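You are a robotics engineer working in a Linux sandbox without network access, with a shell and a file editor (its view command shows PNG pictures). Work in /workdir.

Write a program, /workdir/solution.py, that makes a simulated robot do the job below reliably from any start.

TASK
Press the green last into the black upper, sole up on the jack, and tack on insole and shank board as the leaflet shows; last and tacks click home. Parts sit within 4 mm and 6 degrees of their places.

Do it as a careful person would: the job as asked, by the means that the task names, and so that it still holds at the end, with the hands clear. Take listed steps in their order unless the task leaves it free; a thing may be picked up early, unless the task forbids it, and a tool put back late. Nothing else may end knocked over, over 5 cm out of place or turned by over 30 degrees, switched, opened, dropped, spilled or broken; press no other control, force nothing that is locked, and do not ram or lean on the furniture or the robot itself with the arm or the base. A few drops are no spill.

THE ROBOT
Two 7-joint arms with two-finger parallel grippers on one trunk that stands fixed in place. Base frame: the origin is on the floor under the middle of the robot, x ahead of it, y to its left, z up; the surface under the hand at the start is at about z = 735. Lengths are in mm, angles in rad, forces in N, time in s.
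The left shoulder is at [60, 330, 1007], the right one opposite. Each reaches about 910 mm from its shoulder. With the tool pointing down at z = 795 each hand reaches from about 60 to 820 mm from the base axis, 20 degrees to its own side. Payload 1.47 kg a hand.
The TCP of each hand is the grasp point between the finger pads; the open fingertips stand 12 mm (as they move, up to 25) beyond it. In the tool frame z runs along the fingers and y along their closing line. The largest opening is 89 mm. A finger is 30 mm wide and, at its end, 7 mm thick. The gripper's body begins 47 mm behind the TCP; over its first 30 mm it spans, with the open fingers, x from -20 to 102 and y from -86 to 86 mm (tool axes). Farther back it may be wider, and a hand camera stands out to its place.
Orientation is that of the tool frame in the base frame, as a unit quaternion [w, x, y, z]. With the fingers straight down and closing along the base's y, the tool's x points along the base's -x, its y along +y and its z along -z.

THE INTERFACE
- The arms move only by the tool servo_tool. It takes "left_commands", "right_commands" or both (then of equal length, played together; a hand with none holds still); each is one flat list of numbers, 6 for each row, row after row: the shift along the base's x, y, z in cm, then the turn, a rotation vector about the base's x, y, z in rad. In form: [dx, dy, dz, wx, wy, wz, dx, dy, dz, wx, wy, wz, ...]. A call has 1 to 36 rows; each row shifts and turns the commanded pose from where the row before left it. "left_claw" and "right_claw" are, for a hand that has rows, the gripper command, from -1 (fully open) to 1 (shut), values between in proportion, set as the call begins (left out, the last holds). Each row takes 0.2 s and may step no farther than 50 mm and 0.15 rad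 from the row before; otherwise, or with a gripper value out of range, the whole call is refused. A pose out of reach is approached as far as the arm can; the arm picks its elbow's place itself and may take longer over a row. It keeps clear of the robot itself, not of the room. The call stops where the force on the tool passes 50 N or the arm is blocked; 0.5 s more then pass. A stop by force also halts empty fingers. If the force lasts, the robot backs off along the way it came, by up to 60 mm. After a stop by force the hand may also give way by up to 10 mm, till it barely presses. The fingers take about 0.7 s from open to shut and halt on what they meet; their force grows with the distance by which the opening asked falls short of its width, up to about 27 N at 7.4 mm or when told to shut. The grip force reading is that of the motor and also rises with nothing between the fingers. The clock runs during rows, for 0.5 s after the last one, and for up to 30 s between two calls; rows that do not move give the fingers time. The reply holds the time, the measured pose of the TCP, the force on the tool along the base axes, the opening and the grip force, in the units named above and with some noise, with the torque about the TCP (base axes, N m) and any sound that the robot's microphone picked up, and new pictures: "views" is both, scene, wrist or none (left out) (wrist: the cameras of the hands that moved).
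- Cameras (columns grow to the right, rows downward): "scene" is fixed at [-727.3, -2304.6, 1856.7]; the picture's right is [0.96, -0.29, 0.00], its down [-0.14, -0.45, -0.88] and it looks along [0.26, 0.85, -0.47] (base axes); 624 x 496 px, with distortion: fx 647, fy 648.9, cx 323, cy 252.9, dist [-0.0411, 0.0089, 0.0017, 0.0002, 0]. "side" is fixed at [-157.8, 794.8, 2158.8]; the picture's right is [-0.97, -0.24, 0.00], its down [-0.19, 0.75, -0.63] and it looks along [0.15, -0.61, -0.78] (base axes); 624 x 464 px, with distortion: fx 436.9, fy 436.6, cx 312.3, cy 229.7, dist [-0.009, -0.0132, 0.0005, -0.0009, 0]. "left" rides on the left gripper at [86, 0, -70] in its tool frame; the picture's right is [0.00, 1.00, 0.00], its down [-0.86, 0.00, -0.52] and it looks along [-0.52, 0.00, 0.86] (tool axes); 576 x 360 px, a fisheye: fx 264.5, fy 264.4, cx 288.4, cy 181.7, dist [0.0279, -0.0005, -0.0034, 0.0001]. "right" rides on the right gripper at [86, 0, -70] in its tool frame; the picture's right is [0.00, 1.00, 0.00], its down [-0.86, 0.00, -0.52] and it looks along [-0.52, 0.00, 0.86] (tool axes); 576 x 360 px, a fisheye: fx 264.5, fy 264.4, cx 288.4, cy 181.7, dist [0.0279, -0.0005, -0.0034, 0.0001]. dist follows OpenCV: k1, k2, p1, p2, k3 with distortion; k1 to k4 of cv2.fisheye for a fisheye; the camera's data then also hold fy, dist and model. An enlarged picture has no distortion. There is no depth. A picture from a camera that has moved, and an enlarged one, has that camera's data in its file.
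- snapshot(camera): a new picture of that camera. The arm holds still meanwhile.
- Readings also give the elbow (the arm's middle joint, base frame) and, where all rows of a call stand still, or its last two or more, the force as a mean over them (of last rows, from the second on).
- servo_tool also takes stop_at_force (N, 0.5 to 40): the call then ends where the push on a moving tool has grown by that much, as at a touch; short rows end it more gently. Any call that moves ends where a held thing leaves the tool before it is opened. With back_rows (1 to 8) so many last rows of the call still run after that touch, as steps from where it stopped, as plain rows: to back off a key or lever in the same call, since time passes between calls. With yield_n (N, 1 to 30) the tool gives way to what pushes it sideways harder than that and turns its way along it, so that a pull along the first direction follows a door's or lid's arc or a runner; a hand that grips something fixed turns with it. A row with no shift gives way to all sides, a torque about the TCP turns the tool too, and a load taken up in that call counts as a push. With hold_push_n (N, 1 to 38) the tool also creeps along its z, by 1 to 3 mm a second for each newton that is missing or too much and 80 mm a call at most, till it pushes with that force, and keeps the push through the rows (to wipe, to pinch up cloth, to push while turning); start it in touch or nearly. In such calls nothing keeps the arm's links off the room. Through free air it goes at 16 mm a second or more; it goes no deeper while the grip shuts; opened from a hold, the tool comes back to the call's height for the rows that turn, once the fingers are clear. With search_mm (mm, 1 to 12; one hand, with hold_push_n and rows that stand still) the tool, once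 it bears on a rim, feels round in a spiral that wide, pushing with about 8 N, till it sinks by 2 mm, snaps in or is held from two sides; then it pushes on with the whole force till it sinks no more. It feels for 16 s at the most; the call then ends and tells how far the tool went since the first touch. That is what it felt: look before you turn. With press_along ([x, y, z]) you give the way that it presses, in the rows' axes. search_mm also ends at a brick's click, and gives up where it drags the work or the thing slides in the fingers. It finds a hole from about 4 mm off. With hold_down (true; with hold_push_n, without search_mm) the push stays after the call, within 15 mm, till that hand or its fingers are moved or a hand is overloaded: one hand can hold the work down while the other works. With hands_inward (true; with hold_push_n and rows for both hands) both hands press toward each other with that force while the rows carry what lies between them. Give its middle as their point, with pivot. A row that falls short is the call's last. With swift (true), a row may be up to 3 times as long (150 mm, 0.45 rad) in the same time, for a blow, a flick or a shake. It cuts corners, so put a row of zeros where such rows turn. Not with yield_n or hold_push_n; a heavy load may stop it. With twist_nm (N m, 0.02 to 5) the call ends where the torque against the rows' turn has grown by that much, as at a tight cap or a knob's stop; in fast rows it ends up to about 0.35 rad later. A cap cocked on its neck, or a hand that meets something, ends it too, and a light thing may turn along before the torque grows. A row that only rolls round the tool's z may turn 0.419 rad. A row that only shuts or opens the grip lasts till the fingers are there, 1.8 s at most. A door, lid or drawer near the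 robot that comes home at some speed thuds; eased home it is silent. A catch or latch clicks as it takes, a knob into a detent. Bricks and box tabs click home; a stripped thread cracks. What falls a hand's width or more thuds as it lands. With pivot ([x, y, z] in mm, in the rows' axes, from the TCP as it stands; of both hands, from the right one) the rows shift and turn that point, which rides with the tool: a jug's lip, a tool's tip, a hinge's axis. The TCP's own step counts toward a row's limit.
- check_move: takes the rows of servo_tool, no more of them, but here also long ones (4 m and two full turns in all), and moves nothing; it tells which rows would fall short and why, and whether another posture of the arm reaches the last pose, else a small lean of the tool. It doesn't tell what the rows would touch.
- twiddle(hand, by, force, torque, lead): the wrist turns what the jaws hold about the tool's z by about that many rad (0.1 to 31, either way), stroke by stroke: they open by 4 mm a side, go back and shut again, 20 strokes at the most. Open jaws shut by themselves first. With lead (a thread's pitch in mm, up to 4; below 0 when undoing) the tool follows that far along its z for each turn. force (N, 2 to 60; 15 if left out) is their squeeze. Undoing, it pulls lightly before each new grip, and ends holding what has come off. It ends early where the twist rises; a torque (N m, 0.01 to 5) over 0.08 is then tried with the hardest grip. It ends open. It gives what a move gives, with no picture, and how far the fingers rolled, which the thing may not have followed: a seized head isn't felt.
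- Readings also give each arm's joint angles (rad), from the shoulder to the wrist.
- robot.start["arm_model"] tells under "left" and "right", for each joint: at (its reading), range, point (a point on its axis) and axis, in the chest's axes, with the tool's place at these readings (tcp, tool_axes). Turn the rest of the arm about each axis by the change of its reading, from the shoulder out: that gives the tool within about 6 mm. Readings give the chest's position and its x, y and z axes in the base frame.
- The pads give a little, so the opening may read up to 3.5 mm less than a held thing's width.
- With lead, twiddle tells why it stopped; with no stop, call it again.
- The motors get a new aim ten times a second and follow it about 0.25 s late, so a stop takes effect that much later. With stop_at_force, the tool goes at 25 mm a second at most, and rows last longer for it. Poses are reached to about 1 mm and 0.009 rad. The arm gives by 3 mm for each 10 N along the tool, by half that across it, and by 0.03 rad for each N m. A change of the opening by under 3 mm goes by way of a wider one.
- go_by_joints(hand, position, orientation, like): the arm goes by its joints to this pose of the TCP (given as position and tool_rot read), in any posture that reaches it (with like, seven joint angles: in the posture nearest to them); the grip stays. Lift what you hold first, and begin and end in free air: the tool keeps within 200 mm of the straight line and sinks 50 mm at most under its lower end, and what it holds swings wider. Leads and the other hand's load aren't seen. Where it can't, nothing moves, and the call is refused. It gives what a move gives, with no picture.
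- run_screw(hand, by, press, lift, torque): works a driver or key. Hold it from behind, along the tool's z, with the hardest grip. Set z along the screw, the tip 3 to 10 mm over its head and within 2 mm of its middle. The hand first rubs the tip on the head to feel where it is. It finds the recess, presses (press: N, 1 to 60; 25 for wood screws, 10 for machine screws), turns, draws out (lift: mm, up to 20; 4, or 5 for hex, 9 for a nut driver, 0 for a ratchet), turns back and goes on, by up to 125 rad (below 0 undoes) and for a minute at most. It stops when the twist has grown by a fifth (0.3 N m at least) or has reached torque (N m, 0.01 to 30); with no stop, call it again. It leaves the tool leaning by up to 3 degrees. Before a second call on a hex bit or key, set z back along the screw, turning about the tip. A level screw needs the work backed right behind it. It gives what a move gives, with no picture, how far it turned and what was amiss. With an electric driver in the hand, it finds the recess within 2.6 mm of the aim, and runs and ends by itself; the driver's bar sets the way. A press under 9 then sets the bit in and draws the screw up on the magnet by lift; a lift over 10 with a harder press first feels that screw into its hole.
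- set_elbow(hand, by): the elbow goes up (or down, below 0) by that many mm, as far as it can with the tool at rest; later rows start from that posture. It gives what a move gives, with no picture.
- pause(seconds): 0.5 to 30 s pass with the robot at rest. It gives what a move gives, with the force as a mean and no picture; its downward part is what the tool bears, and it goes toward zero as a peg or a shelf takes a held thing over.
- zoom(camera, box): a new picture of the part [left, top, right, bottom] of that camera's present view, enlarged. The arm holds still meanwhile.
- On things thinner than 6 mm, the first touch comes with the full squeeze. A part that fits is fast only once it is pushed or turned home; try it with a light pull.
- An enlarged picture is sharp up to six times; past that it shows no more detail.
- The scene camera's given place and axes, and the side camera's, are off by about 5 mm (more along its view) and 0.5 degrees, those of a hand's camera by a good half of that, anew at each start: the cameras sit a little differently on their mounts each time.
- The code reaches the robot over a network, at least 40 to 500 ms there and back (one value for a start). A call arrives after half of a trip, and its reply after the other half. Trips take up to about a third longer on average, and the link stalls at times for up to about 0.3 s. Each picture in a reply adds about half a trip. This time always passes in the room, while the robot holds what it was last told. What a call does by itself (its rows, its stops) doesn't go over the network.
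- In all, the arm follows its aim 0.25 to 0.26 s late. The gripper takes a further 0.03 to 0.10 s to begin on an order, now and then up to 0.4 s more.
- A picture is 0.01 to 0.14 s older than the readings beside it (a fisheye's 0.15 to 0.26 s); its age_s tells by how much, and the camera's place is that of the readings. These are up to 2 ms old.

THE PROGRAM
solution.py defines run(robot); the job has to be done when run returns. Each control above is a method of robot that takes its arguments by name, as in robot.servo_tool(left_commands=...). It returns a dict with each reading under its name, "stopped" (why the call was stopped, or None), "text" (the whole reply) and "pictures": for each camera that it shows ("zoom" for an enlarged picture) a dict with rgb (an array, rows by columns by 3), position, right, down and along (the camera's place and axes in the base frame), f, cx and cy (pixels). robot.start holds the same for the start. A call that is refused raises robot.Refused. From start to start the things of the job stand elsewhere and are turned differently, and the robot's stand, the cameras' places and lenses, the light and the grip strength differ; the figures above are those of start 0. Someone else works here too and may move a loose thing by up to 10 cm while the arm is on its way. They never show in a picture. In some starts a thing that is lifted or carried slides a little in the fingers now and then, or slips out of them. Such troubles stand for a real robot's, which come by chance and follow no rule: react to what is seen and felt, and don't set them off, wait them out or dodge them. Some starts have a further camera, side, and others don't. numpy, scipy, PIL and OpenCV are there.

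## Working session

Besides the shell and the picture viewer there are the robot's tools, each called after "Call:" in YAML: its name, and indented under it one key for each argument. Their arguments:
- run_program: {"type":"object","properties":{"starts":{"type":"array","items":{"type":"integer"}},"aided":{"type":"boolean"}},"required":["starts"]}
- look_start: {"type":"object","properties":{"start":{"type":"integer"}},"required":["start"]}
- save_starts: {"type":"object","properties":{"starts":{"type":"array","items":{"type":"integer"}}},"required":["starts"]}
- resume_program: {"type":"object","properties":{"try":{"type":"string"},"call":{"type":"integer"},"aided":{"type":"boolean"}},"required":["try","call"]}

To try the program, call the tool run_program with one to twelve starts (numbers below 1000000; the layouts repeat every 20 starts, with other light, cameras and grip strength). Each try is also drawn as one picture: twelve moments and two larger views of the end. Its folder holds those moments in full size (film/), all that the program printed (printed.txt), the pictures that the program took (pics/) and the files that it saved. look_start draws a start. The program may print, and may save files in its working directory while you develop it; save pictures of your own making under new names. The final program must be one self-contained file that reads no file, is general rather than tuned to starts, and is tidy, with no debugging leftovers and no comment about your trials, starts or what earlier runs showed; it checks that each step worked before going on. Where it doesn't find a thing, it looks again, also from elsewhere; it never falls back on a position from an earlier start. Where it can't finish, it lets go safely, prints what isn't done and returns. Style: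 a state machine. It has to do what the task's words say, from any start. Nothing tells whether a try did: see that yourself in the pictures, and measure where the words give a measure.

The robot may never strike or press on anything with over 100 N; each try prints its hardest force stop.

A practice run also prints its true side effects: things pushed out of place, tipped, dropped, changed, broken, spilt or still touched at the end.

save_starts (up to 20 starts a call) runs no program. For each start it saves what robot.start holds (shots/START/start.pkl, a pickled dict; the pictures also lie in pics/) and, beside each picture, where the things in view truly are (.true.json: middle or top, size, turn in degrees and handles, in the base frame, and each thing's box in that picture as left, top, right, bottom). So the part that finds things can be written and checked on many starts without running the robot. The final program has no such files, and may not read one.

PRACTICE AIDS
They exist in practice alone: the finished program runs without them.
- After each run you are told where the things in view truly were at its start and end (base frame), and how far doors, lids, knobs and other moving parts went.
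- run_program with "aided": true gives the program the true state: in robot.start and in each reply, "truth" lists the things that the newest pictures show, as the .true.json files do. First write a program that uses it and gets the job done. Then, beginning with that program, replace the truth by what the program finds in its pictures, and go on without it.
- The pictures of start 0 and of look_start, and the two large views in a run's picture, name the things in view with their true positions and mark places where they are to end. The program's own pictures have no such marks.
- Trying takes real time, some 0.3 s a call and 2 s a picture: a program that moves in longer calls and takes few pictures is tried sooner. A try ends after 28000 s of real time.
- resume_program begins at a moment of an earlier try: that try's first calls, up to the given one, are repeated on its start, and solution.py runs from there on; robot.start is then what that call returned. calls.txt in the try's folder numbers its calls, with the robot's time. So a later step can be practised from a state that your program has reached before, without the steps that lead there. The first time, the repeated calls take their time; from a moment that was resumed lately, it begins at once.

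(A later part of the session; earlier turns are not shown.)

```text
truly, at the end (base frame, mm): moulded upper middle [410.0, 56.0, 821.0], turned 0.0 degrees; punched insole middle [412.0, 56.0, 861.0], turned 1.0 degrees; shank board middle [344.0, -10.0, 744.0], turned -3.0 degrees; tack-holed last middle [410.0, 56.0, 817.0], turned 1.0 degrees; insole tack middle [316.0, -264.0, 757.0], turned 90.0 degrees; insole tack middle [299.0, -220.0, 741.0], turned -85.0 degrees; insole tack middle [489.0, -234.0, 741.0], turned -122.0 degrees; ribbed heel tip middle [348.0, -425.0, 753.0], turned -90.0 degrees; steel shank strip middle [310.0, -338.0, 750.0], turned 0.0 degrees; tan lift middle [424.0, -425.0, 752.0], turned 0.0 degrees; cork filler middle [435.0, -338.0, 751.0], turned 0.0 degrees; chestnut lift middle [270.0, -425.0, 752.0], turned 0.0 degrees; soling parts board middle [385.0, -440.0, 742.0], turned -90.0 degrees; tack block middle [356.0, -264.0, 746.0], turned -90.0 degrees; dark lift middle [502.0, -425.0, 752.0], turned 0.0 degrees; left-foot leather outsole middle [385.0, -530.0, 751.0], turned 0.0 degrees
[140] TURN_SHOE: the left arm was stopped on its way (stopped in row 9 (left hand): the held thing left the tool; the commanded pose is now the measured one)
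[241]   true rel [   8. -129.   15.] 0.0 0 | fit [   0. -129.   17.] room 12
[254] practice drop insole aside 103
[260]   true rel [   5. -109.   15.] -8.0 0 | fit [  -2. -108.   17.] room -14
[273]   true rel [   6. -131.   15.] -9.0 0 | fit [  -1. -130.   16.] room 5
[286] practice drop insole aside 93
[292]   true rel [ -1. -91.  13.] -4.0 18 | fit [ -8. -90.  14.] room -3
[305]   true rel [  -1. -115.   15.] -4.0 0 | fit [  -8. -115.   17.] room -5
[318]   true rel [  -0. -123.   15.] -4.0 0 | fit [  -7. -122.   16.] room 2
[329] practice drop insole aside 91
[335]   true rel [  -4. -100.   15.] -12.0 0 | fit [-11. -98.  17.] room -1
[348]   true rel [  -4. -133.   15.] -7.0 0 | fit [ -11. -132.   17.] room 9
[414]   true rel [ -45. -224.   15.] -2.0 0 | fit [ -62. -223.   17.] room 110
[426] practice drop shank board aside 101
[432]   true rel [-60. -65.  10.] -3.0 157 | fit [-77. -66.  12.] room -17
[436] SLIDE_SHEET: the fingers did not come down on the shank board
[466]   true rel [-60. -65.   9.] -3.0 158 | fit [-77. -66.  12.] room -18
[466] SLIDE_SHEET: the fingers cannot get at the shank board
[493]   true rel [-60. -65.   9.] -3.0 158 | fit [-77. -65.  11.] room -18
[493] SLIDE_SHEET: the fingers cannot get at the shank board
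[520]   true rel [-60. -65.   9.] -3.0 158 | fit None None
[520] PICK_SHEET: the shank board is not where it was seen
[547]   true rel [-60. -65.   9.] -3.0 158 | fit [-77. -66.  11.] room -18
[547] SLIDE_SHEET: the fingers cannot get at the shank board
[574]   true rel [-60. -65.   9.] -3.0 158 | fit [-77. -66.  12.] room -18
[574] SLIDE_SHEET: the fingers cannot get at the shank board
[574] not done: shank board, waist tack, heel tack, toe tack

start 327: the program ran to its end; ended at 1189 s after 699 calls; force stops 0; side effects: none; picture: runs/040_start327/film.png
truly, at the start (base frame, mm): moulded upper middle [477.0, 331.0, 773.0], turned 2.0 degrees; punched insole middle [488.0, 71.0, 750.0], turned 0.0 degrees; shank board middle [433.0, -19.0, 750.0], turned 0.0 degrees; tack-holed last middle [423.0, 459.0, 777.0], turned 3.0 degrees; insole tack middle [335.0, -92.0, 741.0], turned -134.0 degrees; insole tack middle [425.0, -130.0, 741.0], turned -76.0 degrees; insole tack middle [607.0, -112.0, 741.0], turned -146.0 degrees; tack block middle [430.0, -100.0, 746.0], turned -90.0 degrees; cork filler middle [485.0, -188.0, 751.0], turned 0.0 degrees; steel shank strip middle [360.0, -188.0, 750.0], turned 0.0 degrees; tan lift middle [474.0, -275.0, 752.0], turned 0.0 degrees; ribbed heel tip middle [398.0, -275.0, 753.0], turned -90.0 degrees; dark lift middle [552.0, -275.0, 752.0], turned 0.0 degrees; soling parts board middle [435.0, -290.0, 742.0], turned -90.0 degrees; chestnut lift middle [320.0, -275.0, 752.0], turned 0.0 degrees; insole rest middle [488.0, 36.0, 742.0], turned -90.0 degrees
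truly, at the end (base frame, mm): moulded upper middle [460.0, 206.0, 820.0], turned 1.0 degrees; punched insole middle [460.0, 206.0, 861.0], turned 1.0 degrees; shank board middle [379.0, 133.0, 743.0], turned -4.0 degrees; tack-holed last middle [460.0, 206.0, 817.0], turned 1.0 degrees; insole tack middle [335.0, -92.0, 741.0], turned -134.0 degrees; insole tack middle [425.0, -130.0, 741.0], turned -76.0 degrees; insole tack middle [607.0, -112.0, 741.0], turned -146.0 degrees; left-foot leather outsole middle [435.0, -380.0, 751.0], turned 0.0 degrees; ribbed heel tip middle [398.0, -275.0, 753.0], turned -90.0 degrees; chestnut lift middle [320.0, -275.0, 752.0], turned 0.0 degrees; soling parts board middle [435.0, -290.0, 742.0], turned -90.0 degrees; tan lift middle [474.0, -275.0, 752.0], turned 0.0 degrees; steel shank strip middle [360.0, -188.0, 750.0], turned 0.0 degrees; dark lift middle [552.0, -275.0, 752.0], turned 0.0 degrees; cork filler middle [485.0, -188.0, 751.0], turned 0.0 degrees; sole clamp bar middle [298.0, -595.0, 745.0], turned -90.0 degrees
4. -138.   15.] -4.0 0 | fit [  28. -137.   17.] room 16
[238] PICK_SHEET: the right arm did not get where it should (stopped in row 3 (right hand): the held thing left the tool; the commanded pose is now the measured one)
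[268]   true rel [  31. -144.   15.] -8.0 0 | fit [  25. -142.   16.] room 18
[278] PICK_SHEET: the right arm did not get where it should (stopped in row 3 (right hand): the held thing left the tool; the commanded pose is now the measured one)
[308]   true rel [  29. -149.   15.] -11.0 0 | fit [  23. -147.   17.] room 20
[322] practice drop insole aside 100
[328]   true rel [  -2. -101.   15.] -7.0 0 | fit [  -8. -100.   17.] room -18
[341]   true rel [  -1. -130.   15.] -6.0 0 | fit [  -8. -128.   17.] room 5
[355] practice drop insole aside 95
[362]   true rel [  -3. -100.   15.] -8.0 0 | fit [ -9. -98.  17.] room -18
[375]   true rel [  -1. -132.   15.] -8.0 0 | fit [  -8. -130.   17.] room 6
[387] practice drop insole aside 85
[394]   true rel [-10. -91.  15.] 3.0 2 | fit [-17. -91.  17.] room -18
[407]   true rel [ -10. -118.   15.] 4.0 0 | fit [ -16. -118.   17.] room 3
[482]   true rel [ -22. -215.   15.] -3.0 0 | fit [ -37. -214.   17.] room 100
[496] practice drop shank board aside 110
[502]   true rel [ -44. -107.   15.] -3.0 0 | fit [ -60. -106.   17.] room -7
[515]   true rel [ -45. -124.   15.] -3.0 0 | fit [ -60. -123.   17.] room 10
[527] practice drop shank board aside 91
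[533]   true rel [ -64. -102.   13.] -4.0 10 | fit [ -79. -101.   12.] room -11
[546]   true rel [ -64. -122.   13.] -1.0 10 | fit [ -79. -122.   12.] room 9
[557] practice drop shank board aside 72
[563]   true rel [-77. -73.   8.] -4.0 18 | fit [-93. -72.  11.] room -11
[563] SLIDE_SHEET: the fingers cannot get at the shank board
[590]   true rel [-77. -73.   8.] -4.0 18 | fit [-93. -72.  10.] room -11
[590] SLIDE_SHEET: the fingers cannot get at the shank board
[617]   true rel [-77. -73.   8.] -4.0 18 | fit [-93. -72.  10.] room -11
[617] SLIDE_SHEET: the fingers cannot get at the shank board
[644]   true rel [-77. -73.   8.] -4.0 18 | fit [-93. -72.  10.] room -11
[644] SLIDE_SHEET: the fingers cannot get at the shank board
[671]   true rel [-77. -73.   8.] -4.0 18 | fit [-93. -72.  10.] room -11
[671] SLIDE_SHEET: the fingers cannot get at the shank board
[698]   true rel [-77. -73.   8.] -4.0 18 | fit [-93. -72.  10.] room -12
[698] SLIDE_SHEET: the fingers cannot get at the shank board
[698] not done: shank board, waist tack, heel tack, toe tack

start 328: the program ran to its end; ended at 943 s after 542 calls; force stops 0; side effects: none; picture: runs/040_start328/film.png
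truly, at the start (base frame, mm): moulded upper middle [355.0, 344.0, 773.0], turned 1.0 degrees; punched insole middle [417.0, 56.0, 750.0], turned 1.0 degrees; shank board middle [364.0, -35.0, 750.0], turned 1.0 degrees; tack-holed last middle [389.0, 461.0, 777.0], turned -2.0 degrees; insole tack middle [245.0, -25.0, 741.0], turned 164.0 degrees; insole tack middle [407.0, -104.0, 757.0], turned 92.0 degrees; insole tack middle [594.0, -104.0, 741.0], turned -120.0 degrees; tack block middle [407.0, -104.0, 746.0], turned -88.0 degrees; lasting leaflet middle [676.0, 151.0, 868.0], turned -87.0 degrees; insole rest middle [417.0, 21.0, 742.0], turned -89.0 degrees; cork filler middle [435.0, -188.0, 751.0], turned 0.0 degrees; steel shank strip middle [310.0, -188.0, 750.0], turned 0.0 degrees; ribbed heel tip middle [348.0, -275.0, 753.0], turned -90.0 degrees; tan lift middle [424.0, -275.0, 752.0], turned 0.0 degrees; dark lift middle [502.0, -275.0, 752.0], turned 0.0 degrees; chestnut lift middle [270.0, -275.0, 752.0], turned 0.0 degrees
truly, at the end (base frame, mm): moulded upper middle [410.0, 206.0, 821.0], turned 1.0 degrees; punched insole middle [411.0, 207.0, 861.0], turned 0.0 degrees; shank board middle [345.0, 102.0, 740.0], turned 2.0 degrees; tack-holed last middle [410.0, 206.0, 817.0], turned 0.0 degrees; insole tack middle [245.0, -25.0, 741.0], turned 164.0 degrees; insole tack middle [408.0, -99.0, 757.0], turned 92.0 degrees; insole tack middle [594.0, -104.0, 741.0], turned -120.0 degrees; left-foot leather outsole middle [385.0, -380.0, 751.0], turned 0.0 degrees; ribbed heel tip middle [348.0, -275.0, 753.0], turned -90.0 degrees; tan lift middle [424.0, -275.0, 752.0], turned 0.0 degrees; soling parts board middle [385.0, -290.0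, 742.0], turned -90.0 degrees; chestnut lift middle [270.0, -275.0, 752.0], turned 0.0 degrees; dark lift middle [502.0, -275.0, 752.0], turned 0.0 degrees; steel shank strip middle [310.0, -188.0, 750.0], turned 0.0 degrees; cork filler middle [435.0, -188.0, 751.0], turned 0.0 degrees; star nut middle [575.0, -395.0, 744.0], turned 90.0 degrees
[189]   true rel [  12. -149.   15.] 1.0 0 | fit [   4. -148.   17.] room 32
[202] practice drop insole aside 104
[208]   true rel [ -18. -106.   13.] -7.0 17 | fit [ -25. -105.   14.] room -15
[221]   true rel [ -17. -130.   15.] -5.0 0 | fit [ -24. -128.   17.] room 7
[232] real slip the right arm was stopped on its way (stopped in row 2 (right hand): the held thing left the tool; the commanded pose is now the measured one)
[261]   true rel [ -14. -122.   15.] -11.0 0 | fit [ -20. -119.   16.] room -6
[274]   true rel [ -13. -130.   15.] -10.0 0 | fit [ -20. -128.   17.] room 2
[288] practice drop insole aside 87
[295]   true rel [ -6. -93.  15.] -11.0 2 | fit [-12. -91.  16.] room -8
[308]   true rel [  -3. -131.   14.] -14.0 14 | fit [  -9. -129.   15.] room -0
[321]   true rel [  -3. -141.   15.] -13.0 0 | fit [  -9. -139.   17.] room 11
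[386]   true rel [ -34. -255.   15.] -1.0 0 | fit [ -50. -254.   16.] room 141
[397] practice drop shank board aside 104
[403]   true rel [ -60. -103.    5.] 2.0 9 | fit [ -77. -103.    6.] room -10
[403] SLIDE_SHEET: the fingers cannot get at the shank board
[430]   true rel [ -60. -103.    5.] 2.0 9 | fit [ -77. -103.    6.] room -10
[430] SLIDE_SHEET: the fingers cannot get at the shank board
[457]   true rel [ -60. -103.    5.] 2.0 9 | fit [ -77. -103.    6.] room -10
[457] SLIDE_SHEET: the fingers cannot get at the shank board
[484]   true rel [ -60. -103.    5.] 2.0 9 | fit [ -76. -103.    7.] room -10
[484] SLIDE_SHEET: the fingers cannot get at the shank board
[511]   true rel [ -60. -103.    5.] 2.0 9 | fit [ -76. -103.    6.] room -10
[511] SLIDE_SHEET: the fingers cannot get at the shank board
[538]   true rel [ -60. -103.    5.] 2.0 9 | fit [ -76. -103.    7.] room -10
[538] SLIDE_SHEET: the fingers cannot get at the shank board
[538] not done: shank board, waist tack, heel tack, toe tack

start 329: the program ran to its end; ended at 721 s after 399 calls; force stops 0; side effects: none; picture: runs/040_start329/film.png
truly, at the start (base frame, mm): moulded upper middle [419.0, 286.0, 773.0], turned 5.0 degrees; punched insole middle [444.0, 28.0, 750.0], turned 1.0 degrees; shank board middle [390.0, -63.0, 750.0], turned 1.0 degrees; tack-holed last middle [439.0, 411.0, 777.0], turned -2.0 degrees; insole tack middle [341.0, -136.0, 741.0], turned 151.0 degrees; insole tack middle [412.0, -158.0, 757.0], turned 86.0 degrees; insole tack middle [612.0, -142.0, 741.0], turned -141.0 degrees; tack block middle [412.0, -158.0, 746.0], turned -94.0 degrees; cork filler middle [485.0, -238.0, 751.0], turned 0.0 degrees; steel shank strip middle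 [360.0, -238.0, 750.0], turned 0.0 degrees; ribbed heel tip middle [398.0, -325.0, 753.0], turned -90.0 degrees; tan lift middle [474.0, -325.0, 752.0], turned 0.0 degrees; chestnut lift middle [320.0, -325.0, 752.0], turned 0.0 degrees; soling parts board middle [435.0, -340.0, 742.0], turned -90.0 degrees; dark lift middle [552.0, -325.0, 752.0], turned 0.0 degrees; insole rest middle [445.0, -7.0, 742.0], turned -89.0 degrees
truly, at the end (base frame, mm): moulded upper middle [460.0, 156.0, 820.0], turned 1.0 degrees; punched insole middle [406.0, 26.0, 746.0], turned -5.0 degrees; shank board middle [401.0, -117.0, 750.0], turned 4.0 degrees; tack-holed last middle [460.0, 156.0, 817.0], turned 0.0 degrees; insole tack middle [345.0, -165.0, 741.0], turned -176.0 degrees; insole tack middle [413.0, -164.0, 757.0], turned 94.0 degrees; insole tack middle [612.0, -142.0, 741.0], turned -141.0 degrees; ribbed heel tip middle [398.0, -325.0, 753.0], turned -90.0 degrees; chestnut lift middle [320.0, -325.0, 752.0], turned 0.0 degrees; left-foot leather outsole middle [435.0, -430.0, 751.0], turned 0.0 degrees; soling parts board middle [435.0, -340.0, 742.0], turned -90.0 degrees; tan lift middle [474.0, -325.0, 752.0], turned 0.0 degrees; steel shank strip middle [360.0, -238.0, 750.0], turned 0.0 degrees; cork filler middle [485.0, -238.0, 751.0], turned 0.0 degrees; dark lift middle [552.0, -325.0, 752.0], turned 0.0 degrees; tack block middle [413.0, -164.0, 746.0], turned -86.0 degrees
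[192]   true rel [ -11. -127.   15.] 1.0 0 | fit [ -17. -126.   16.] room 10
[206] practice drop insole aside 103
[212]   true rel [-46. -81.  15.] 4.0 2 | fit [-53. -81.  16.] room -4
[225]   true rel [ -46. -119.   15.] 5.0 0 | fit [ -53. -119.   17.] room 5
[239] practice drop insole aside 97
[245]   true rel [ -64. -100.   15.] 2.0 0 | fit [-71. -99.  17.] room -14
[258]   true rel [ -63. -122.   15.] 3.0 0 | fit [ -70. -121.   17.] room 6
[272] practice drop insole aside 91
[279]   true rel [-50. -94.  11.] -4.0 15 | fit [-57. -92.  12.] room -4
[279] SLIDE_SHEET: the fingers cannot get at the insole
[307]   true rel [-50. -94.  11.] -4.0 15 | fit [-57. -92.  12.] room -4
[307] SLIDE_SHEET: the fingers cannot get at the insole
[335]   true rel [-50. -94.  11.] -4.0 15 | fit [-57. -92.  12.] room -19
[335] SLIDE_SHEET: the fingers cannot get at the insole
[363]   true rel [-50. -94.  11.] -4.0 15 | fit [-57. -92.  12.] room -4
[363] SLIDE_SHEET: the fingers cannot get at the insole
[391]   true rel [-50. -94.  11.] -4.0 15 | fit [-57. -92.  12.] room -19
[398] not done: insole, shank board, waist tack, heel tack, toe tack

start 331: the program ran to its end; ended at 816 s after 529 calls; force stops 0; side effects: none; picture: runs/040_start331/film.png
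truly, at the start (base frame, mm): moulded upper middle [543.0, 143.0, 773.0], turned -2.0 degrees; punched insole middle [540.0, -125.0, 750.0], turned -2.0 degrees; shank board middle [482.0, -213.0, 750.0], turned -2.0 degrees; tack-holed last middle [531.0, 267.0, 777.0], turned -4.0 degrees; insole tack middle [433.0, -294.0, 741.0], turned 95.0 degrees; insole tack middle [625.0, -276.0, 741.0], turned -166.0 degrees; insole tack middle [654.0, -283.0, 741.0], turned 52.0 degrees; ribbed heel tip middle [498.0, -475.0, 753.0], turned -90.0 degrees; steel shank strip middle [460.0, -388.0, 750.0], turned 0.0 degrees; chestnut lift middle [420.0, -475.0, 752.0], turned 0.0 degrees; tan lift middle [574.0, -475.0, 752.0], turned 0.0 degrees; cork filler middle [585.0, -388.0, 751.0], turned 0.0 degrees; soling parts board middle [535.0, -490.0, 742.0], turned -90.0 degrees; tack block middle [530.0, -300.0, 746.0], turned -90.0 degrees; left-foot leather outsole middle [535.0, -579.0, 751.0], turned 0.0 degrees; dark lift middle [652.0, -475.0, 752.0], turned 0.0 degrees
truly, at the end (base frame, mm): moulded upper middle [560.0, 6.0, 821.0], turned 0.0 degrees; punched insole middle [561.0, 6.0, 861.0], turned 0.0 degrees; shank board middle [477.0, -81.0, 741.0], turned -6.0 degrees; tack-holed last middle [560.0, 6.0, 817.0], turned 0.0 degrees; insole tack middle [433.0, -294.0, 741.0], turned 95.0 degrees; insole tack middle [624.0, -284.0, 741.0], turned -178.0 degrees; insole tack middle [654.0, -283.0, 741.0], turned 52.0 degrees; steel shank strip middle [460.0, -388.0, 750.0], turned 0.0 degrees; chestnut lift middle [420.0, -475.0, 752.0], turned 0.0 degrees; ribbed heel tip middle [498.0, -475.0, 753.0], turned -90.0 degrees; tack block middle [530.0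, -300.0, 746.0], turned -90.0 degrees; cork filler middle [585.0, -388.0, 751.0], turned 0.0 degrees; soling parts board middle [535.0, -490.0, 742.0], turned -90.0 degrees; tan lift middle [574.0, -475.0, 752.0], turned 0.0 degrees; left-foot leather outsole middle [535.0, -579.0, 751.0], turned 0.0 degrees; insole rest middle [548.0, -177.0, 742.0], turned -93.0 degrees
[194]   true rel [ -15. -130.   15.] -2.0 0 | fit [ -22. -130.   16.] room 11
[208] practice drop insole aside 111
[214]   true rel [ -31. -114.   15.] -1.0 0 | fit [ -38. -114.   16.] room -3
[227]   true rel [ -31. -124.   15.] 0.0 0 | fit [ -38. -123.   17.] room 7
[240] practice drop insole aside 92
[246]   true rel [-34. -97.  15.] -3.0 0 | fit [-41. -96.  16.] room -19
[259]   true rel [ -33. -125.   15.] -2.0 0 | fit [ -40. -124.   17.] room 6
[273] practice drop insole aside 85
[279]   true rel [-41. -90.  15.] 0.0 2 | fit [-49. -90.  16.] room -19
[292]   true rel [ -40. -123.   15.] 0.0 0 | fit [ -47. -123.   17.] room 6
[335]   true rel [ -69. -227.   15.] -4.0 0 | fit [ -85. -226.   17.] room 113
[348] practice drop shank board aside 109
[354]   true rel [ -77. -106.   15.] 2.0 0 | fit [ -94. -107.   16.] room -7
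[367]   true rel [ -77. -124.   15.] 3.0 0 | fit [ -93. -125.   17.] room 10
[378] practice drop shank board aside 90
[384]   true rel [-78. -86.   6.] -6.0 10 | fit [-95. -85.   7.] room -4
[384] SLIDE_SHEET: the fingers cannot get at the shank board
[411]   true rel [-78. -86.   6.] -6.0 10 | fit [-95. -85.   7.] room -4
[411] SLIDE_SHEET: the fingers cannot get at the shank board
[438]   true rel [-78. -86.   6.] -6.0 10 | fit [-95. -85.   7.] room -4
[438] SLIDE_SHEET: the fingers cannot get at the shank board
[465]   true rel [-78. -86.   6.] -6.0 10 | fit [-95. -85.   7.] room -4
[465] SLIDE_SHEET: the fingers cannot get at the shank board
[492]   true rel [-78. -86.   6.] -6.0 10 | fit [-95. -85.   7.] room -4
[492] SLIDE_SHEET: the fingers cannot get at the shank board
[519]   true rel [-78. -86.   6.] -6.0 10 | fit [-95. -85.   7.] room -4
[519] SLIDE_SHEET: the fingers cannot get at the shank board
[519] not done: shank board, waist tack, heel tack, toe tack

start 332: the program ran to its end; ended at 927 s after 539 calls; force stops 0; side effects: none; picture: runs/040_start332/film.png
truly, at the start (base frame, mm): moulded upper middle [421.0, 197.0, 773.0], turned 0.0 degrees; punched insole middle [421.0, -92.0, 750.0], turned 0.0 degrees; shank board middle [366.0, -182.0, 750.0], turned 0.0 degrees; tack-holed last middle [356.0, 317.0, 777.0], turned -4.0 degrees; insole tack middle [236.0, -183.0, 741.0], turned -135.0 degrees; insole tack middle [254.0, -250.0, 741.0], turned 10.0 degrees; insole tack middle [500.0, -252.0, 741.0], turned -166.0 degrees; cork filler middle [435.0, -338.0, 751.0], turned 0.0 degrees; tack block middle [380.0, -250.0, 746.0], turned -90.0 degrees; tan lift middle [424.0, -425.0, 752.0], turned 0.0 degrees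; steel shank strip middle [310.0, -338.0, 750.0], turned 0.0 degrees; ribbed heel tip middle [348.0, -425.0, 753.0], turned -90.0 degrees; dark lift middle [502.0, -425.0, 752.0], turned 0.0 degrees; soling parts board middle [385.0, -440.0, 742.0], turned -90.0 degrees; chestnut lift middle [270.0, -425.0, 752.0], turned 0.0 degrees; insole rest middle [421.0, -127.0, 742.0], turned -90.0 degrees
truly, at the end (base frame, mm): moulded upper middle [410.0, 55.0, 821.0], turned 0.0 degrees; punched insole middle [411.0, 55.0, 861.0], turned -1.0 degrees; shank board middle [349.0, -40.0, 743.0], turned 3.0 degrees; tack-holed last middle [410.0, 55.0, 817.0], turned 0.0 degrees; insole tack middle [236.0, -183.0, 741.0], turned -135.0 degrees; insole tack middle [254.0, -250.0, 741.0], turned 10.0 degrees; insole tack middle [500.0, -252.0, 741.0], turned -166.0 degrees; ribbed heel tip middle [348.0, -425.0, 753.0], turned -90.0 degrees; steel shank strip middle [310.0, -338.0, 750.0], turned 0.0 degrees; tan lift middle [424.0, -425.0, 752.0], turned 0.0 degrees; cork filler middle [435.0, -338.0, 751.0], turned 0.0 degrees; chestnut lift middle [270.0, -425.0, 752.0], turned 0.0 degrees; soling parts board middle [385.0, -440.0, 742.0], turned -90.0 degrees; tack block middle [380.0, -250.0, 746.0], turned -90.0 degrees; dark lift middle [502.0, -425.0, 752.0], turned 0.0 degrees; left-foot leather outsole middle [385.0, -530.0, 751.0], turned 0.0 degrees
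[187]   true rel [  17. -147.   15.] 0.0 0 | fit [   9. -146.   16.] room 29
[199] practice drop insole aside 109
[205]   true rel [ -17. -111.   15.] 0.0 20 | fit [ -25. -110.   16.] room -6
[218]   true rel [ -16. -123.   15.] 0.0 0 | fit [ -23. -122.   17.] room 6
[230] practice drop insole aside 97
[236]   true rel [  -8. -102.   14.] 0.0 18 | fit [ -15. -101.   16.] room -13
[249]   true rel [  -7. -125.   15.] 1.0 0 | fit [ -14. -124.   17.] room 8
[261] PICK_SHEET: the right arm did not get where it should (stopped in row 7 (right hand): the held thing left the tool; the commanded pose is now the measured one)
[290]   true rel [ -16. -132.   15.] -2.0 0 | fit [ -23. -131.   16.] room 12
[301] practice drop insole aside 85
[307]   true rel [-31. -92.  15.] -3.0 2 | fit [-38. -91.  17.] room -0
[320]   true rel [ -30. -124.   15.] -1.0 0 | fit [ -37. -123.   17.] room 5
[381]   true rel [ -33. -238.   15.] -2.0 0 | fit [ -49. -237.   17.] room 124
[394] practice drop shank board aside 103
[400]   true rel [-55. -95.   8.] 3.0 19 | fit [-72. -95.  10.] room -17
[400] SLIDE_SHEET: the fingers cannot get at the shank board
[427]   true rel [-55. -95.   8.] 3.0 19 | fit [-71. -95.  10.] room -17
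[427] SLIDE_SHEET: the fingers cannot get at the shank board
[454]   true rel [-55. -95.   8.] 3.0 19 | fit [-72. -95.  10.] room -17
[454] SLIDE_SHEET: the fingers cannot get at the shank board
[481]   true rel [-55. -95.   8.] 3.0 19 | fit None None
[481] PICK_SHEET: the shank board is not where it was seen
[508]   true rel [-55. -95.   8.] 3.0 19 | fit [-72. -96.  10.] room -17
[508] SLIDE_SHEET: the fingers cannot get at the shank board
[535]   true rel [-55. -95.   8.] 3.0 19 | fit [-72. -95.  10.] room -17
[535] SLIDE_SHEET: the fingers cannot get at the shank board
[535] not done: shank board, waist tack, heel tack, toe tack

start 333: the program ran to its end; ended at 1001 s after 542 calls; force stops 0; side effects: none; picture: runs/040_start333/film.png
truly, at the start (base frame, mm): moulded upper middle [413.0, 282.0, 773.0], turned 1.0 degrees; punched insole middle [409.0, 21.0, 750.0], turned 4.0 degrees; shank board middle [361.0, -72.0, 750.0], turned 4.0 degrees; tack-holed last middle [358.0, 407.0, 777.0], turned -2.0 degrees; insole tack middle [229.0, -108.0, 741.0], turned 99.0 degrees; insole tack middle [379.0, -142.0, 757.0], turned 91.0 degrees; insole tack middle [598.0, -73.0, 741.0], turned -168.0 degrees; lasting leaflet middle [679.0, 214.0, 868.0], turned -86.0 degrees; tack block middle [379.0, -142.0, 746.0], turned -89.0 degrees; insole rest middle [412.0, -13.0, 742.0], turned -86.0 degrees; cork filler middle [435.0, -238.0, 751.0], turned 0.0 degrees; steel shank strip middle [310.0, -238.0, 750.0], turned 0.0 degrees; ribbed heel tip middle [348.0, -325.0, 753.0], turned -90.0 degrees; tan lift middle [424.0, -325.0, 752.0], turned 0.0 degrees; chestnut lift middle [270.0, -325.0, 752.0], turned 0.0 degrees; dark lift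 middle [502.0, -325.0, 752.0], turned 0.0 degrees
truly, at the end (base frame, mm): moulded upper middle [410.0, 156.0, 821.0], turned 0.0 degrees; punched insole middle [411.0, 156.0, 861.0], turned 1.0 degrees; shank board middle [351.0, 83.0, 743.0], turned -3.0 degrees; tack-holed last middle [410.0, 156.0, 817.0], turned 1.0 degrees; insole tack middle [229.0, -108.0, 741.0], turned 99.0 degrees; insole tack middle [379.0, -146.0, 757.0], turned 93.0 degrees; insole tack middle [598.0, -73.0, 741.0], turned -168.0 degrees; ribbed heel tip middle [348.0, -325.0, 753.0], turned -90.0 degrees; left-foot leather outsole middle [385.0, -430.0, 751.0], turned 0.0 degrees; tan lift middle [424.0, -325.0, 752.0], turned 0.0 degrees; chestnut lift middle [270.0, -325.0, 752.0], turned 0.0 degrees; soling parts board middle [385.0, -340.0, 742.0], turned -90.0 degrees; steel shank strip middle [310.0, -238.0, 750.0], turned 0.0 degrees; dark lift middle [502.0, -325.0, 752.0], turned 0.0 degrees; cork filler middle [435.0, -238.0, 751.0], turned 0.0 degrees; star nut middle [575.0, -445.0, 744.0], turned 90.0 degrees
[180]   true rel [   4. -134.   15.] 4.0 0 | fit [  -3. -134.   17.] room 20
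[192] practice drop insole aside 106
[198]   true rel [  -7. -105.   15.] -10.0 0 | fit [ -14. -104.   17.] room -18
[211]   true rel [  -8. -134.   15.] -5.0 0 | fit [ -15. -133.   16.] room 11
[225] practice drop insole aside 97
[231]   true rel [ -3. -95.  15.] -8.0 18 | fit [-10. -94.  16.] room -2
[244]   true rel [  -1. -133.   15.] -8.0 0 | fit [  -8. -131.   17.] room 7
[258] practice drop insole aside 79
[265]   true rel [-16. -84.  15.] -4.0 2 | fit [-23. -84.  16.] room -9
[278]   true rel [ -15. -125.   15.] -2.0 21 | fit [ -22. -124.   15.] room 7
[285] PICK_SHEET: the right hand did not get hold of the insole
[315]   true rel [ -12. -103.   12.] -4.0 16 | fit [ -19. -102.   12.] room -15
[328]   true rel [ -12. -124.   15.] -2.0 0 | fit [ -19. -124.   16.] room 6
[385]   true rel [ -41. -232.   15.] 0.0 0 | fit [ -57. -232.   17.] room 119
[396] practice drop shank board aside 107
[402]   true rel [-54. -72.   8.] -3.0 162 | fit [-70. -72.  10.] room -11
[402] SLIDE_SHEET: the fingers cannot get at the shank board
[430]   true rel [-54. -72.   8.] -3.0 162 | fit [-70. -72.  10.] room -11
[430] SLIDE_SHEET: the fingers cannot get at the shank board
[458]   true rel [-54. -72.   8.] -3.0 162 | fit [-70. -72.  10.] room -11
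[458] SLIDE_SHEET: the fingers cannot get at the shank board
[486]   true rel [-54. -72.   8.] -3.0 162 | fit [-70. -72.  10.] room -11
[486] SLIDE_SHEET: the fingers cannot get at the shank board
[513]   true rel [-54. -72.   8.] -3.0 162 | fit None None
[513] PICK_SHEET: the shank board is not where it was seen
[541]   true rel [-54. -72.   8.] -3.0 162 | fit [-70. -72.  10.] room -11
[541] SLIDE_SHEET: the fingers cannot get at the shank board
[541] not done: shank board, waist tack, heel tack, toe tack

start 337: the program ran to its end; ended at 660 s after 389 calls; force stops 0; side effects: wl last on the floor; picture: runs/040_start337/film.png
truly, at the start (base frame, mm): moulded upper middle [347.0, 342.0, 773.0], turned 0.0 degrees; punched insole middle [421.0, 61.0, 750.0], turned 0.0 degrees; shank board middle [367.0, -29.0, 750.0], turned 0.0 degrees; tack-holed last middle [380.0, 472.0, 777.0], turned 0.0 degrees; insole tack middle [241.0, -77.0, 741.0], turned 65.0 degrees; insole tack middle [375.0, -93.0, 757.0], turned 90.0 degrees; insole tack middle [481.0, -103.0, 741.0], turned -162.0 degrees; tack block middle [375.0, -93.0, 746.0], turned -90.0 degrees; insole rest middle [421.0, 26.0, 742.0], turned -90.0 degrees; cork filler middle [435.0, -188.0, 751.0], turned 0.0 degrees; steel shank strip middle [310.0, -188.0, 750.0], turned 0.0 degrees; ribbed heel tip middle [348.0, -275.0, 753.0], turned -90.0 degrees; tan lift middle [424.0, -275.0, 752.0], turned 0.0 degrees; chestnut lift middle [270.0, -275.0, 752.0], turned 0.0 degrees; dark lift middle [502.0, -275.0, 752.0], turned 0.0 degrees; soling parts board middle [385.0, -290.0, 742.0], turned -90.0 degrees
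truly, at the end (base frame, mm): moulded upper middle [410.0, 205.0, 820.0], turned 0.0 degrees; punched insole middle [421.0, 61.0, 750.0], turned 0.0 degrees; shank board middle [367.0, -29.0, 750.0], turned 0.0 degrees; tack-holed last middle [205.0, 892.0, 42.0], turned -165.0 degrees; insole tack middle [241.0, -77.0, 741.0], turned 65.0 degrees; insole tack middle [375.0, -93.0, 757.0], turned 90.0 degrees; insole tack middle [481.0, -103.0, 741.0], turned -162.0 degrees; left-foot leather outsole middle [385.0, -380.0, 751.0], turned 0.0 degrees; ribbed heel tip middle [348.0, -275.0, 753.0], turned -90.0 degrees; tan lift middle [424.0, -275.0, 752.0], turned 0.0 degrees; soling parts board middle [385.0, -290.0, 742.0], turned -90.0 degrees; chestnut lift middle [270.0, -275.0, 752.0], turned 0.0 degrees; dark lift middle [502.0, -275.0, 752.0], turned 0.0 degrees; steel shank strip middle [310.0, -188.0, 750.0], turned 0.0 degrees; cork filler middle [435.0, -188.0, 751.0], turned 0.0 degrees; star nut middle [575.0, -395.0, 744.0], turned 90.0 degrees
[144] TURN_SHOE: the left arm was stopped on its way (stopped in row 8 (left hand): the held thing left the tool; the commanded pose is now the measured one)
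[193] PICK_SHOE: the last is not where it was seen
[241] PICK_SHOE: the last is not where it was seen
[289] PICK_SHOE: the last is not where it was seen
[337] PICK_SHOE: the last is not where it was seen
[385] PICK_SHOE: the last is not where it was seen
[385] not done: last, insole, shank board, waist tack, heel tack, toe tack

start 338: the program ran to its end; ended at 915 s after 497 calls; force stops 0; side effects: none; picture: runs/040_start338/film.png
truly, at the start (base frame, mm): moulded upper middle [554.0, 188.0, 773.0], turned -1.0 degrees; punched insole middle [558.0, -63.0, 750.0], turned 0.0 degrees; shank board middle [503.0, -153.0, 750.0], turned 0.0 degrees; tack-holed last middle [573.0, 313.0, 777.0], turned 1.0 degrees; insole tack middle [415.0, -255.0, 741.0], turned 150.0 degrees; insole tack middle [591.0, -283.0, 741.0], turned 136.0 degrees; insole tack middle [648.0, -216.0, 741.0], turned 128.0 degrees; tack block middle [531.0, -253.0, 746.0], turned -90.0 degrees; steel shank strip middle [460.0, -338.0, 750.0], turned 0.0 degrees; insole rest middle [558.0, -98.0, 742.0], turned -90.0 degrees; cork filler middle [585.0, -338.0, 751.0], turned 0.0 degrees; chestnut lift middle [420.0, -425.0, 752.0], turned 0.0 degrees; ribbed heel tip middle [498.0, -425.0, 753.0], turned -90.0 degrees; tan lift middle [574.0, -425.0, 752.0], turned 0.0 degrees; soling parts board middle [535.0, -440.0, 742.0], turned -90.0 degrees; dark lift middle [652.0, -425.0, 752.0], turned 0.0 degrees
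truly, at the end (base frame, mm): moulded upper middle [560.0, 55.0, 821.0], turned 0.0 degrees; punched insole middle [561.0, 55.0, 861.0], turned 0.0 degrees; shank board middle [462.0, -66.0, 746.0], turned 14.0 degrees; tack-holed last middle [560.0, 55.0, 817.0], turned 0.0 degrees; insole tack middle [415.0, -255.0, 741.0], turned 150.0 degrees; insole tack middle [591.0, -283.0, 741.0], turned 136.0 degrees; insole tack middle [648.0, -217.0, 741.0], turned 128.0 degrees; chestnut lift middle [420.0, -425.0, 752.0], turned 0.0 degrees; steel shank strip middle [460.0, -338.0, 750.0], turned 0.0 degrees; ribbed heel tip middle [498.0, -425.0, 753.0], turned -90.0 degrees; soling parts board middle [535.0, -440.0, 742.0], turned -90.0 degrees; tan lift middle [574.0, -425.0, 752.0], turned 0.0 degrees; tack block middle [531.0, -253.0, 746.0], turned -90.0 degrees; cork filler middle [585.0, -338.0, 751.0], turned 0.0 degrees; left-foot leather outsole middle [535.0, -529.0, 751.0], turned 0.0 degrees; dark lift middle [652.0, -425.0, 752.0], turned 0.0 degrees
[190]   true rel [   3. -118.   15.] 0.0 0 | fit [  -5. -118.   17.] room 2
[204] practice drop insole aside 106
[210]   true rel [  -1. -110.   15.] -8.0 0 | fit [  -9. -109.   16.] room -13
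[223]   true rel [  -1. -127.   15.] -7.0 0 | fit [  -8. -126.   17.] room 3
[237] practice drop insole aside 95
[243]   true rel [ -5. -96.  15.] -4.0 0 | fit [-12. -95.  16.] room -19
[256]   true rel [  -4. -128.   15.] -4.0 0 | fit [ -11. -127.   17.] room 6
[267] practice drop insole aside 90
[273]   true rel [ -5. -94.  15.] -5.0 0 | fit [-12. -93.  16.] room -0
[286]   true rel [  -4. -126.   15.] -4.0 0 | fit [ -11. -125.   17.] room 4
[330]   true rel [ -51. -210.   15.] 0.0 0 | fit [ -67. -210.   16.] room 97
[342] practice drop shank board aside 99
[348]   true rel [-76. -96.  15.] -2.0 0 | fit [-93. -95.  16.] room -16
[361]   true rel [ -76. -124.   15.] -3.0 0 | fit [ -93. -124.   17.] room 11
[372] practice drop shank board aside 100
[378]   true rel [-90. -85.  10.] 8.0 25 | fit [-107.  -88.   12.] room -4
[378] SLIDE_SHEET: the fingers cannot get at the shank board
[405]   true rel [-90. -85.  10.] 8.0 25 | fit [-107.  -88.   12.] room -4
[405] SLIDE_SHEET: the fingers cannot get at the shank board
[432]   true rel [-90. -85.  10.] 8.0 25 | fit [-107.  -88.   12.] room -4
[432] SLIDE_SHEET: the fingers cannot get at the shank board
[459]   true rel [-90. -85.  10.] 8.0 25 | fit [-107.  -88.   12.] room -4
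[459] SLIDE_SHEET: the fingers cannot get at the shank board
[486]   true rel [-90. -85.  10.] 8.0 25 | fit [-107.  -88.   12.] room -3
[493] not done: shank board, waist tack, heel tack, toe tack
```

```bash
cd /workdir; awk '/PICK_SHOE last/{f=1} f' runs/040_start337/log.txt | head -24 | cut -c1-190; echo ......; awk '/PICK_SHOE last/{f=1} f' runs/040_start322/log.txt | grep -v "fit_holes" | head -85 | cut -c1-190
```

```text
126 t231 PICK_SHOE last
   [135] fit_shape 0.84 mid [379.3 472.5 777.7] [378.2 472.7 734.6] r[ 0.5 -0.4 -0.4]
   [135] fit_shape 0.84 mid [379.3 472.5 777.7] [378.1 472.7 734.6] r[ 0.5 -0.4 -0.4]
   [135] fit_shape 0.83 mid [379.3 472.5 777.7] [378.2 472.7 734.6] r[ 0.5 -0.4 -0.4]
   [135] fit_shape 0.30 mid [375.5 479.1 765.9] [365.6 458.5 729.4] r[ 23.1  45.  169.8]
   [138] fit_shape 0.94 mid [381.3 472.  777.8] [380.1 472.2 734.7] r[ 0.4 -0.3 -0.4]
   [141] fit_shape 0.99 mid [381.  472.  777.8] [379.8 472.2 734.7] r[ 0.5 -0.2 -0.4]
   [142] take left [351.4 472.8 795.4] gap 56.9 asked 0.0
   truth tack-holed last [380.0, 472.0, 777.0] 0.0 180
143 t262 TURN_SHOE last
   [144] stopped in row 8 (left hand): the held thing left the tool; the commanded pose is now the measured one heard: thud, thud
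   truth tack-holed last [380.0, 472.0, 777.0] 0.0 180
>> TURN_SHOE: the left arm was stopped on its way (stopped in row 8 (left hand): the held thing left the tool; the commanded pose is now the measured one)
144 t264 RECOVER last
145 t265 CHECK_JACK last
   [152] fit_shape 0.77 mid [409.7 204.8 823. ] [408.2 204.9 859.8] r[ 1. -1.  0.]
   [160] fit_holes n0 None miss None
   truth tack-holed last [205.0, 892.0, 42.0] -165.0 180
160 t286 PICK_SHOE last
   [193] fit_shape 0.48 mid [408.1 207.8 825.1] [407.  211.9 868. ] r[-5.   0.5 -0.7]
   [193] fit_shape 0.08 mid [358.9 221.8 783.2] [360.1 217.2 740.4] r[ -3.9   3.2 102.3]
   [193] fit_shape 0.20 mid [375.1 285.6 726.2] [368.6 301.7 686.8] r[ -12.5   32.8 -164.7]
   [193] fit_shape 0.17 mid [412.  281.  759.7] [421.6 322.4 752.4] r[ 80.2  -8.7 -14.5]
   truth tack-holed last [205.0, 892.0, 42.0] -165.0 180
......
123 t236 PICK_SHOE last
   [132] fit_shape 0.82 mid [452.4 409.  777.6] [451.3 409.  734.4] r[ 0.4 -0.5  2.2]
   [132] fit_shape 0.82 mid [452.4 409.  777.6] [451.3 409.  734.4] r[ 0.3 -0.5  2.2]
   [132] fit_shape 0.82 mid [452.4 409.  777.6] [451.4 409.  734.5] r[ 0.3 -0.5  2.2]
   [132] fit_shape 0.46 mid [452.  399.5 729. ] [450.  412.6 770.1] r[-17.5  -0.5   1.5]
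   [135] fit_shape 0.94 mid [453.7 408.9 777.7] [452.6 408.8 734.6] r[ 0.2 -0.4  2.4]
   [138] fit_shape 0.94 mid [452.9 409.1 777.6] [451.7 409.  734.5] r[ 0.3 -0.4  1.8]
   [139] take left [424.  407.5 796.6] gap 56.1 asked 0.0
   truth tack-holed last [454.0, 409.0, 777.0] 2.0 180
140 t272 TURN_SHOE last
   [141] carried in 1 calls [0.0, -0.2, 0.1, 2.4, 0.0, 1.2, 0.1] room 45
   [142] stopped in row 9 (left hand): the held thing left the tool; the commanded pose is now the measured one heard: thud
   truth tack-holed last [454.0, 409.0, 777.0] 2.0 180
>> TURN_SHOE: the left arm was stopped on its way (stopped in row 9 (left hand): the held thing left the tool; the commanded pose is now the measured one)
142 t277 RECOVER last
143 t278 CHECK_JACK last
   [150] fit_shape 0.70 mid [411.  154.7 823. ] [409.4 154.6 859.7] r[ 1.3 -1.3 -0.1]
   truth tack-holed last [435.0, 272.0, 777.0] -1.0 180
158 t301 PICK_SHOE last
   [190] fit_shape 0.80 mid [433.7 273.  777.8] [432.5 272.9 734.7] r[ 0.1 -0.4 -1.3]
   [190] fit_shape 0.81 mid [433.8 273.  777.8] [432.6 272.8 734.7] r[-0.  -0.4 -1.2]
   [190] fit_shape 0.81 mid [433.7 273.  777.8] [432.6 272.9 734.6] r[ 0.1 -0.4 -1.3]
   [190] fit_shape 0.47 mid [432.8 262.8 728. ] [431.2 275.7 769.1] r[-17.2  -0.4  -1.9]
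   [194] fit_shape 0.91 mid [434.3 272.6 777.8] [433.1 272.4 734.7] r[ 0.  -0.3 -1.3]
   [197] fit_shape 0.87 mid [434.2 273.4 777.6] [433.  273.3 734.5] r[ 0.1 -0.3 -1.5]
   [198] take left [406.7 283.5 796.6] gap 57.1 asked 0.0
   [199] stopped in row 8 (left hand): the held thing left the tool; the commanded pose is now the measured one
   truth tack-holed last [435.0, 272.0, 777.0] -1.0 180
>> PICK_SHOE: the left arm did not get where it should (stopped in row 8 (left hand): the held thing left the tool; the commanded pose is now the measured one)
199 t382 RECOVER last
200 t384 CHECK_JACK last
   [207] fit_shape 0.71 mid [411.8 155.5 822.9] [410.4 155.6 859.7] r[ 1.  -0.9 -0.4]
   truth tack-holed last [437.0, 260.0, 777.0] -1.0 180
215 t406 PICK_SHOE last
   [248] fit_shape 0.76 mid [435.7 259.7 777.7] [434.7 259.8 734.6] r[ 0.4 -0.6 -1.6]
   [248] fit_shape 0.77 mid [435.6 259.7 777.7] [434.7 259.8 734.6] r[ 0.4 -0.7 -1.6]
   [248] fit_shape 0.78 mid [435.7 259.8 777.8] [434.7 259.7 734.6] r[ 0.1 -0.6 -1.6]
   [248] fit_shape 0.29 mid [426.1 243.7 739.2] [430.9 269.2 773.7] r[  -9.3  -54.9 -167. ]
   [252] fit_shape 0.94 mid [436.2 259.6 777.8] [435.  259.5 734.7] r[ 0.2 -0.5 -1.6]
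   [255] fit_shape 0.85 mid [435.9 260.7 777.6] [434.9 260.6 734.5] r[ 0.2 -0.6 -1.9]
   [256] take left [407.4 270.  794.7] gap 58.1 asked 0.0
   truth tack-holed last [437.0, 260.0, 777.0] -1.0 180
257 t487 TURN_SHOE last
   [258] carried in 1 calls [0.0, -0.2, -0.1, 2.4, 0.3, 1.2, -0.3] room 26
   [259] stopped in row 15 (left hand): the held thing left the tool; the commanded pose is now the measured one
   truth tack-holed last [437.0, 260.0, 777.0] -1.0 180
>> TURN_SHOE: the left arm was stopped on its way (stopped in row 15 (left hand): the held thing left the tool; the commanded pose is now the measured one)
259 t493 RECOVER last
260 t494 CHECK_JACK last
   [267] fit_shape 0.74 mid [412.9 156.4 823.1] [411.3 156.  859.8] r[ 1.8 -1.3  1.1]
   truth tack-holed last [434.0, 301.0, 768.0] 23.0 79
275 t518 PICK_SHOE last
   [307] fit_shape 0.16 mid [440.4 294.  781.5] [443.8 291.8 738.5] r[-3.  -5.9 14.5]
   [307] fit_shape 0.32 mid [425.9 292.8 774.7] [426.2 290.5 731.6] r[  -2.7   -5.4 -175.6]
   [307] fit_shape 0.84 mid [432.6 301.1 767.8] [447.2 261.3 775.8] r[-98.3 -22.8  13.2]
   [307] fit_shape 0.21 mid [443.9 278.  784. ] [443.2 318.3 768.6] r[69.4 -4.3  4.4]
   [311] fit_shape 0.96 mid [434.3 301.4 767.8] [448.8 261.6 775.9] r[-98.4 -22.6  13.2]
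   [314] fit_shape 0.98 mid [434.1 302.  767.7] [448.3 262.1 775.8] r[-98.4 -22.3  12.9]
   [315] take left [455. 303. 787.] gap 57.2 asked 0.0
   truth tack-holed last [434.0, 301.0, 768.0] 23.0 79
316 t598 TURN_SHOE last
   [317] carried in 1 calls [-0.0, -0.4, -0.1, 2.7, 0.2, 0.8, 0.2] room 40
   [318] carried in 1 calls [-0.0, 0.4, -0.6, 2.2, 1.2, 2.1, -1.1] room 98
   [324] fit_shape 0.36 mid [392.5 295.1 961.2] [ 395.6  295.3 1004.2] r[ 0.5  6.1 19.9]
   [324] fit_shape 0.90 mid [395.7 287.8 965.2] [ 401.1  289.9 1007.9] r[-1.   9.7 28.9]
   [325]  heard: thud
   [325] carried in 1 calls [-0.0, 0.6, -0.5, 1.7, 0.9, 2.3, -1.3] room 97
   [325] tight goal -60 TURN_SHOE
   truth tack-holed last [396.0, 289.0, 964.0] 29.0 11
>> TURN_SHOE: the right arm has no way to [ 339.  297. 1078.]
325 t620 RECOVER last
   [326]  heard: thud, thud
326 t622 CHECK_JACK last
   [334] fit_shape 0.78 mid [413.3 155.9 823.5] [411.8 156.  860.2] r[ 0.9 -1.1  1.1]
   truth tack-holed last [289.0, 728.0, 34.0] -56.0 78
342 t650 PICK_SHOE last
   [375] fit_shape 0.47 mid [413.2 163.1 828.3] [411.8 161.4 871.4] r[ 2.5  0.1 -0.6]
   [375] fit_shape 0.10 mid [393.  200.3 780.4] [393.7 201.7 737.3] r[  -0.8    1.6 -160.4]
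   [375] fit_shape 0.00 mid [450.7 229.8 725.9] [475.4 265.1 722.5] r[  -9.6 -101.1   96.7]
   [375] fit_shape 0.12 mid [417.8 238.  775.4] [427.5 200.  793.3] r[ -16.9 -136.   -81.1]
   truth tack-holed last [289.0, 728.0, 34.0] -56.0 78
>> PICK_SHOE: the last is not where it was seen
375 t704 RECOVER last
375 t704 CHECK_JACK last
   [382] fit_shape 0.73 mid [412.7 155.8 823.3] [411.1 155.5 860. ] r[ 1.7 -1.2  1.1]
```

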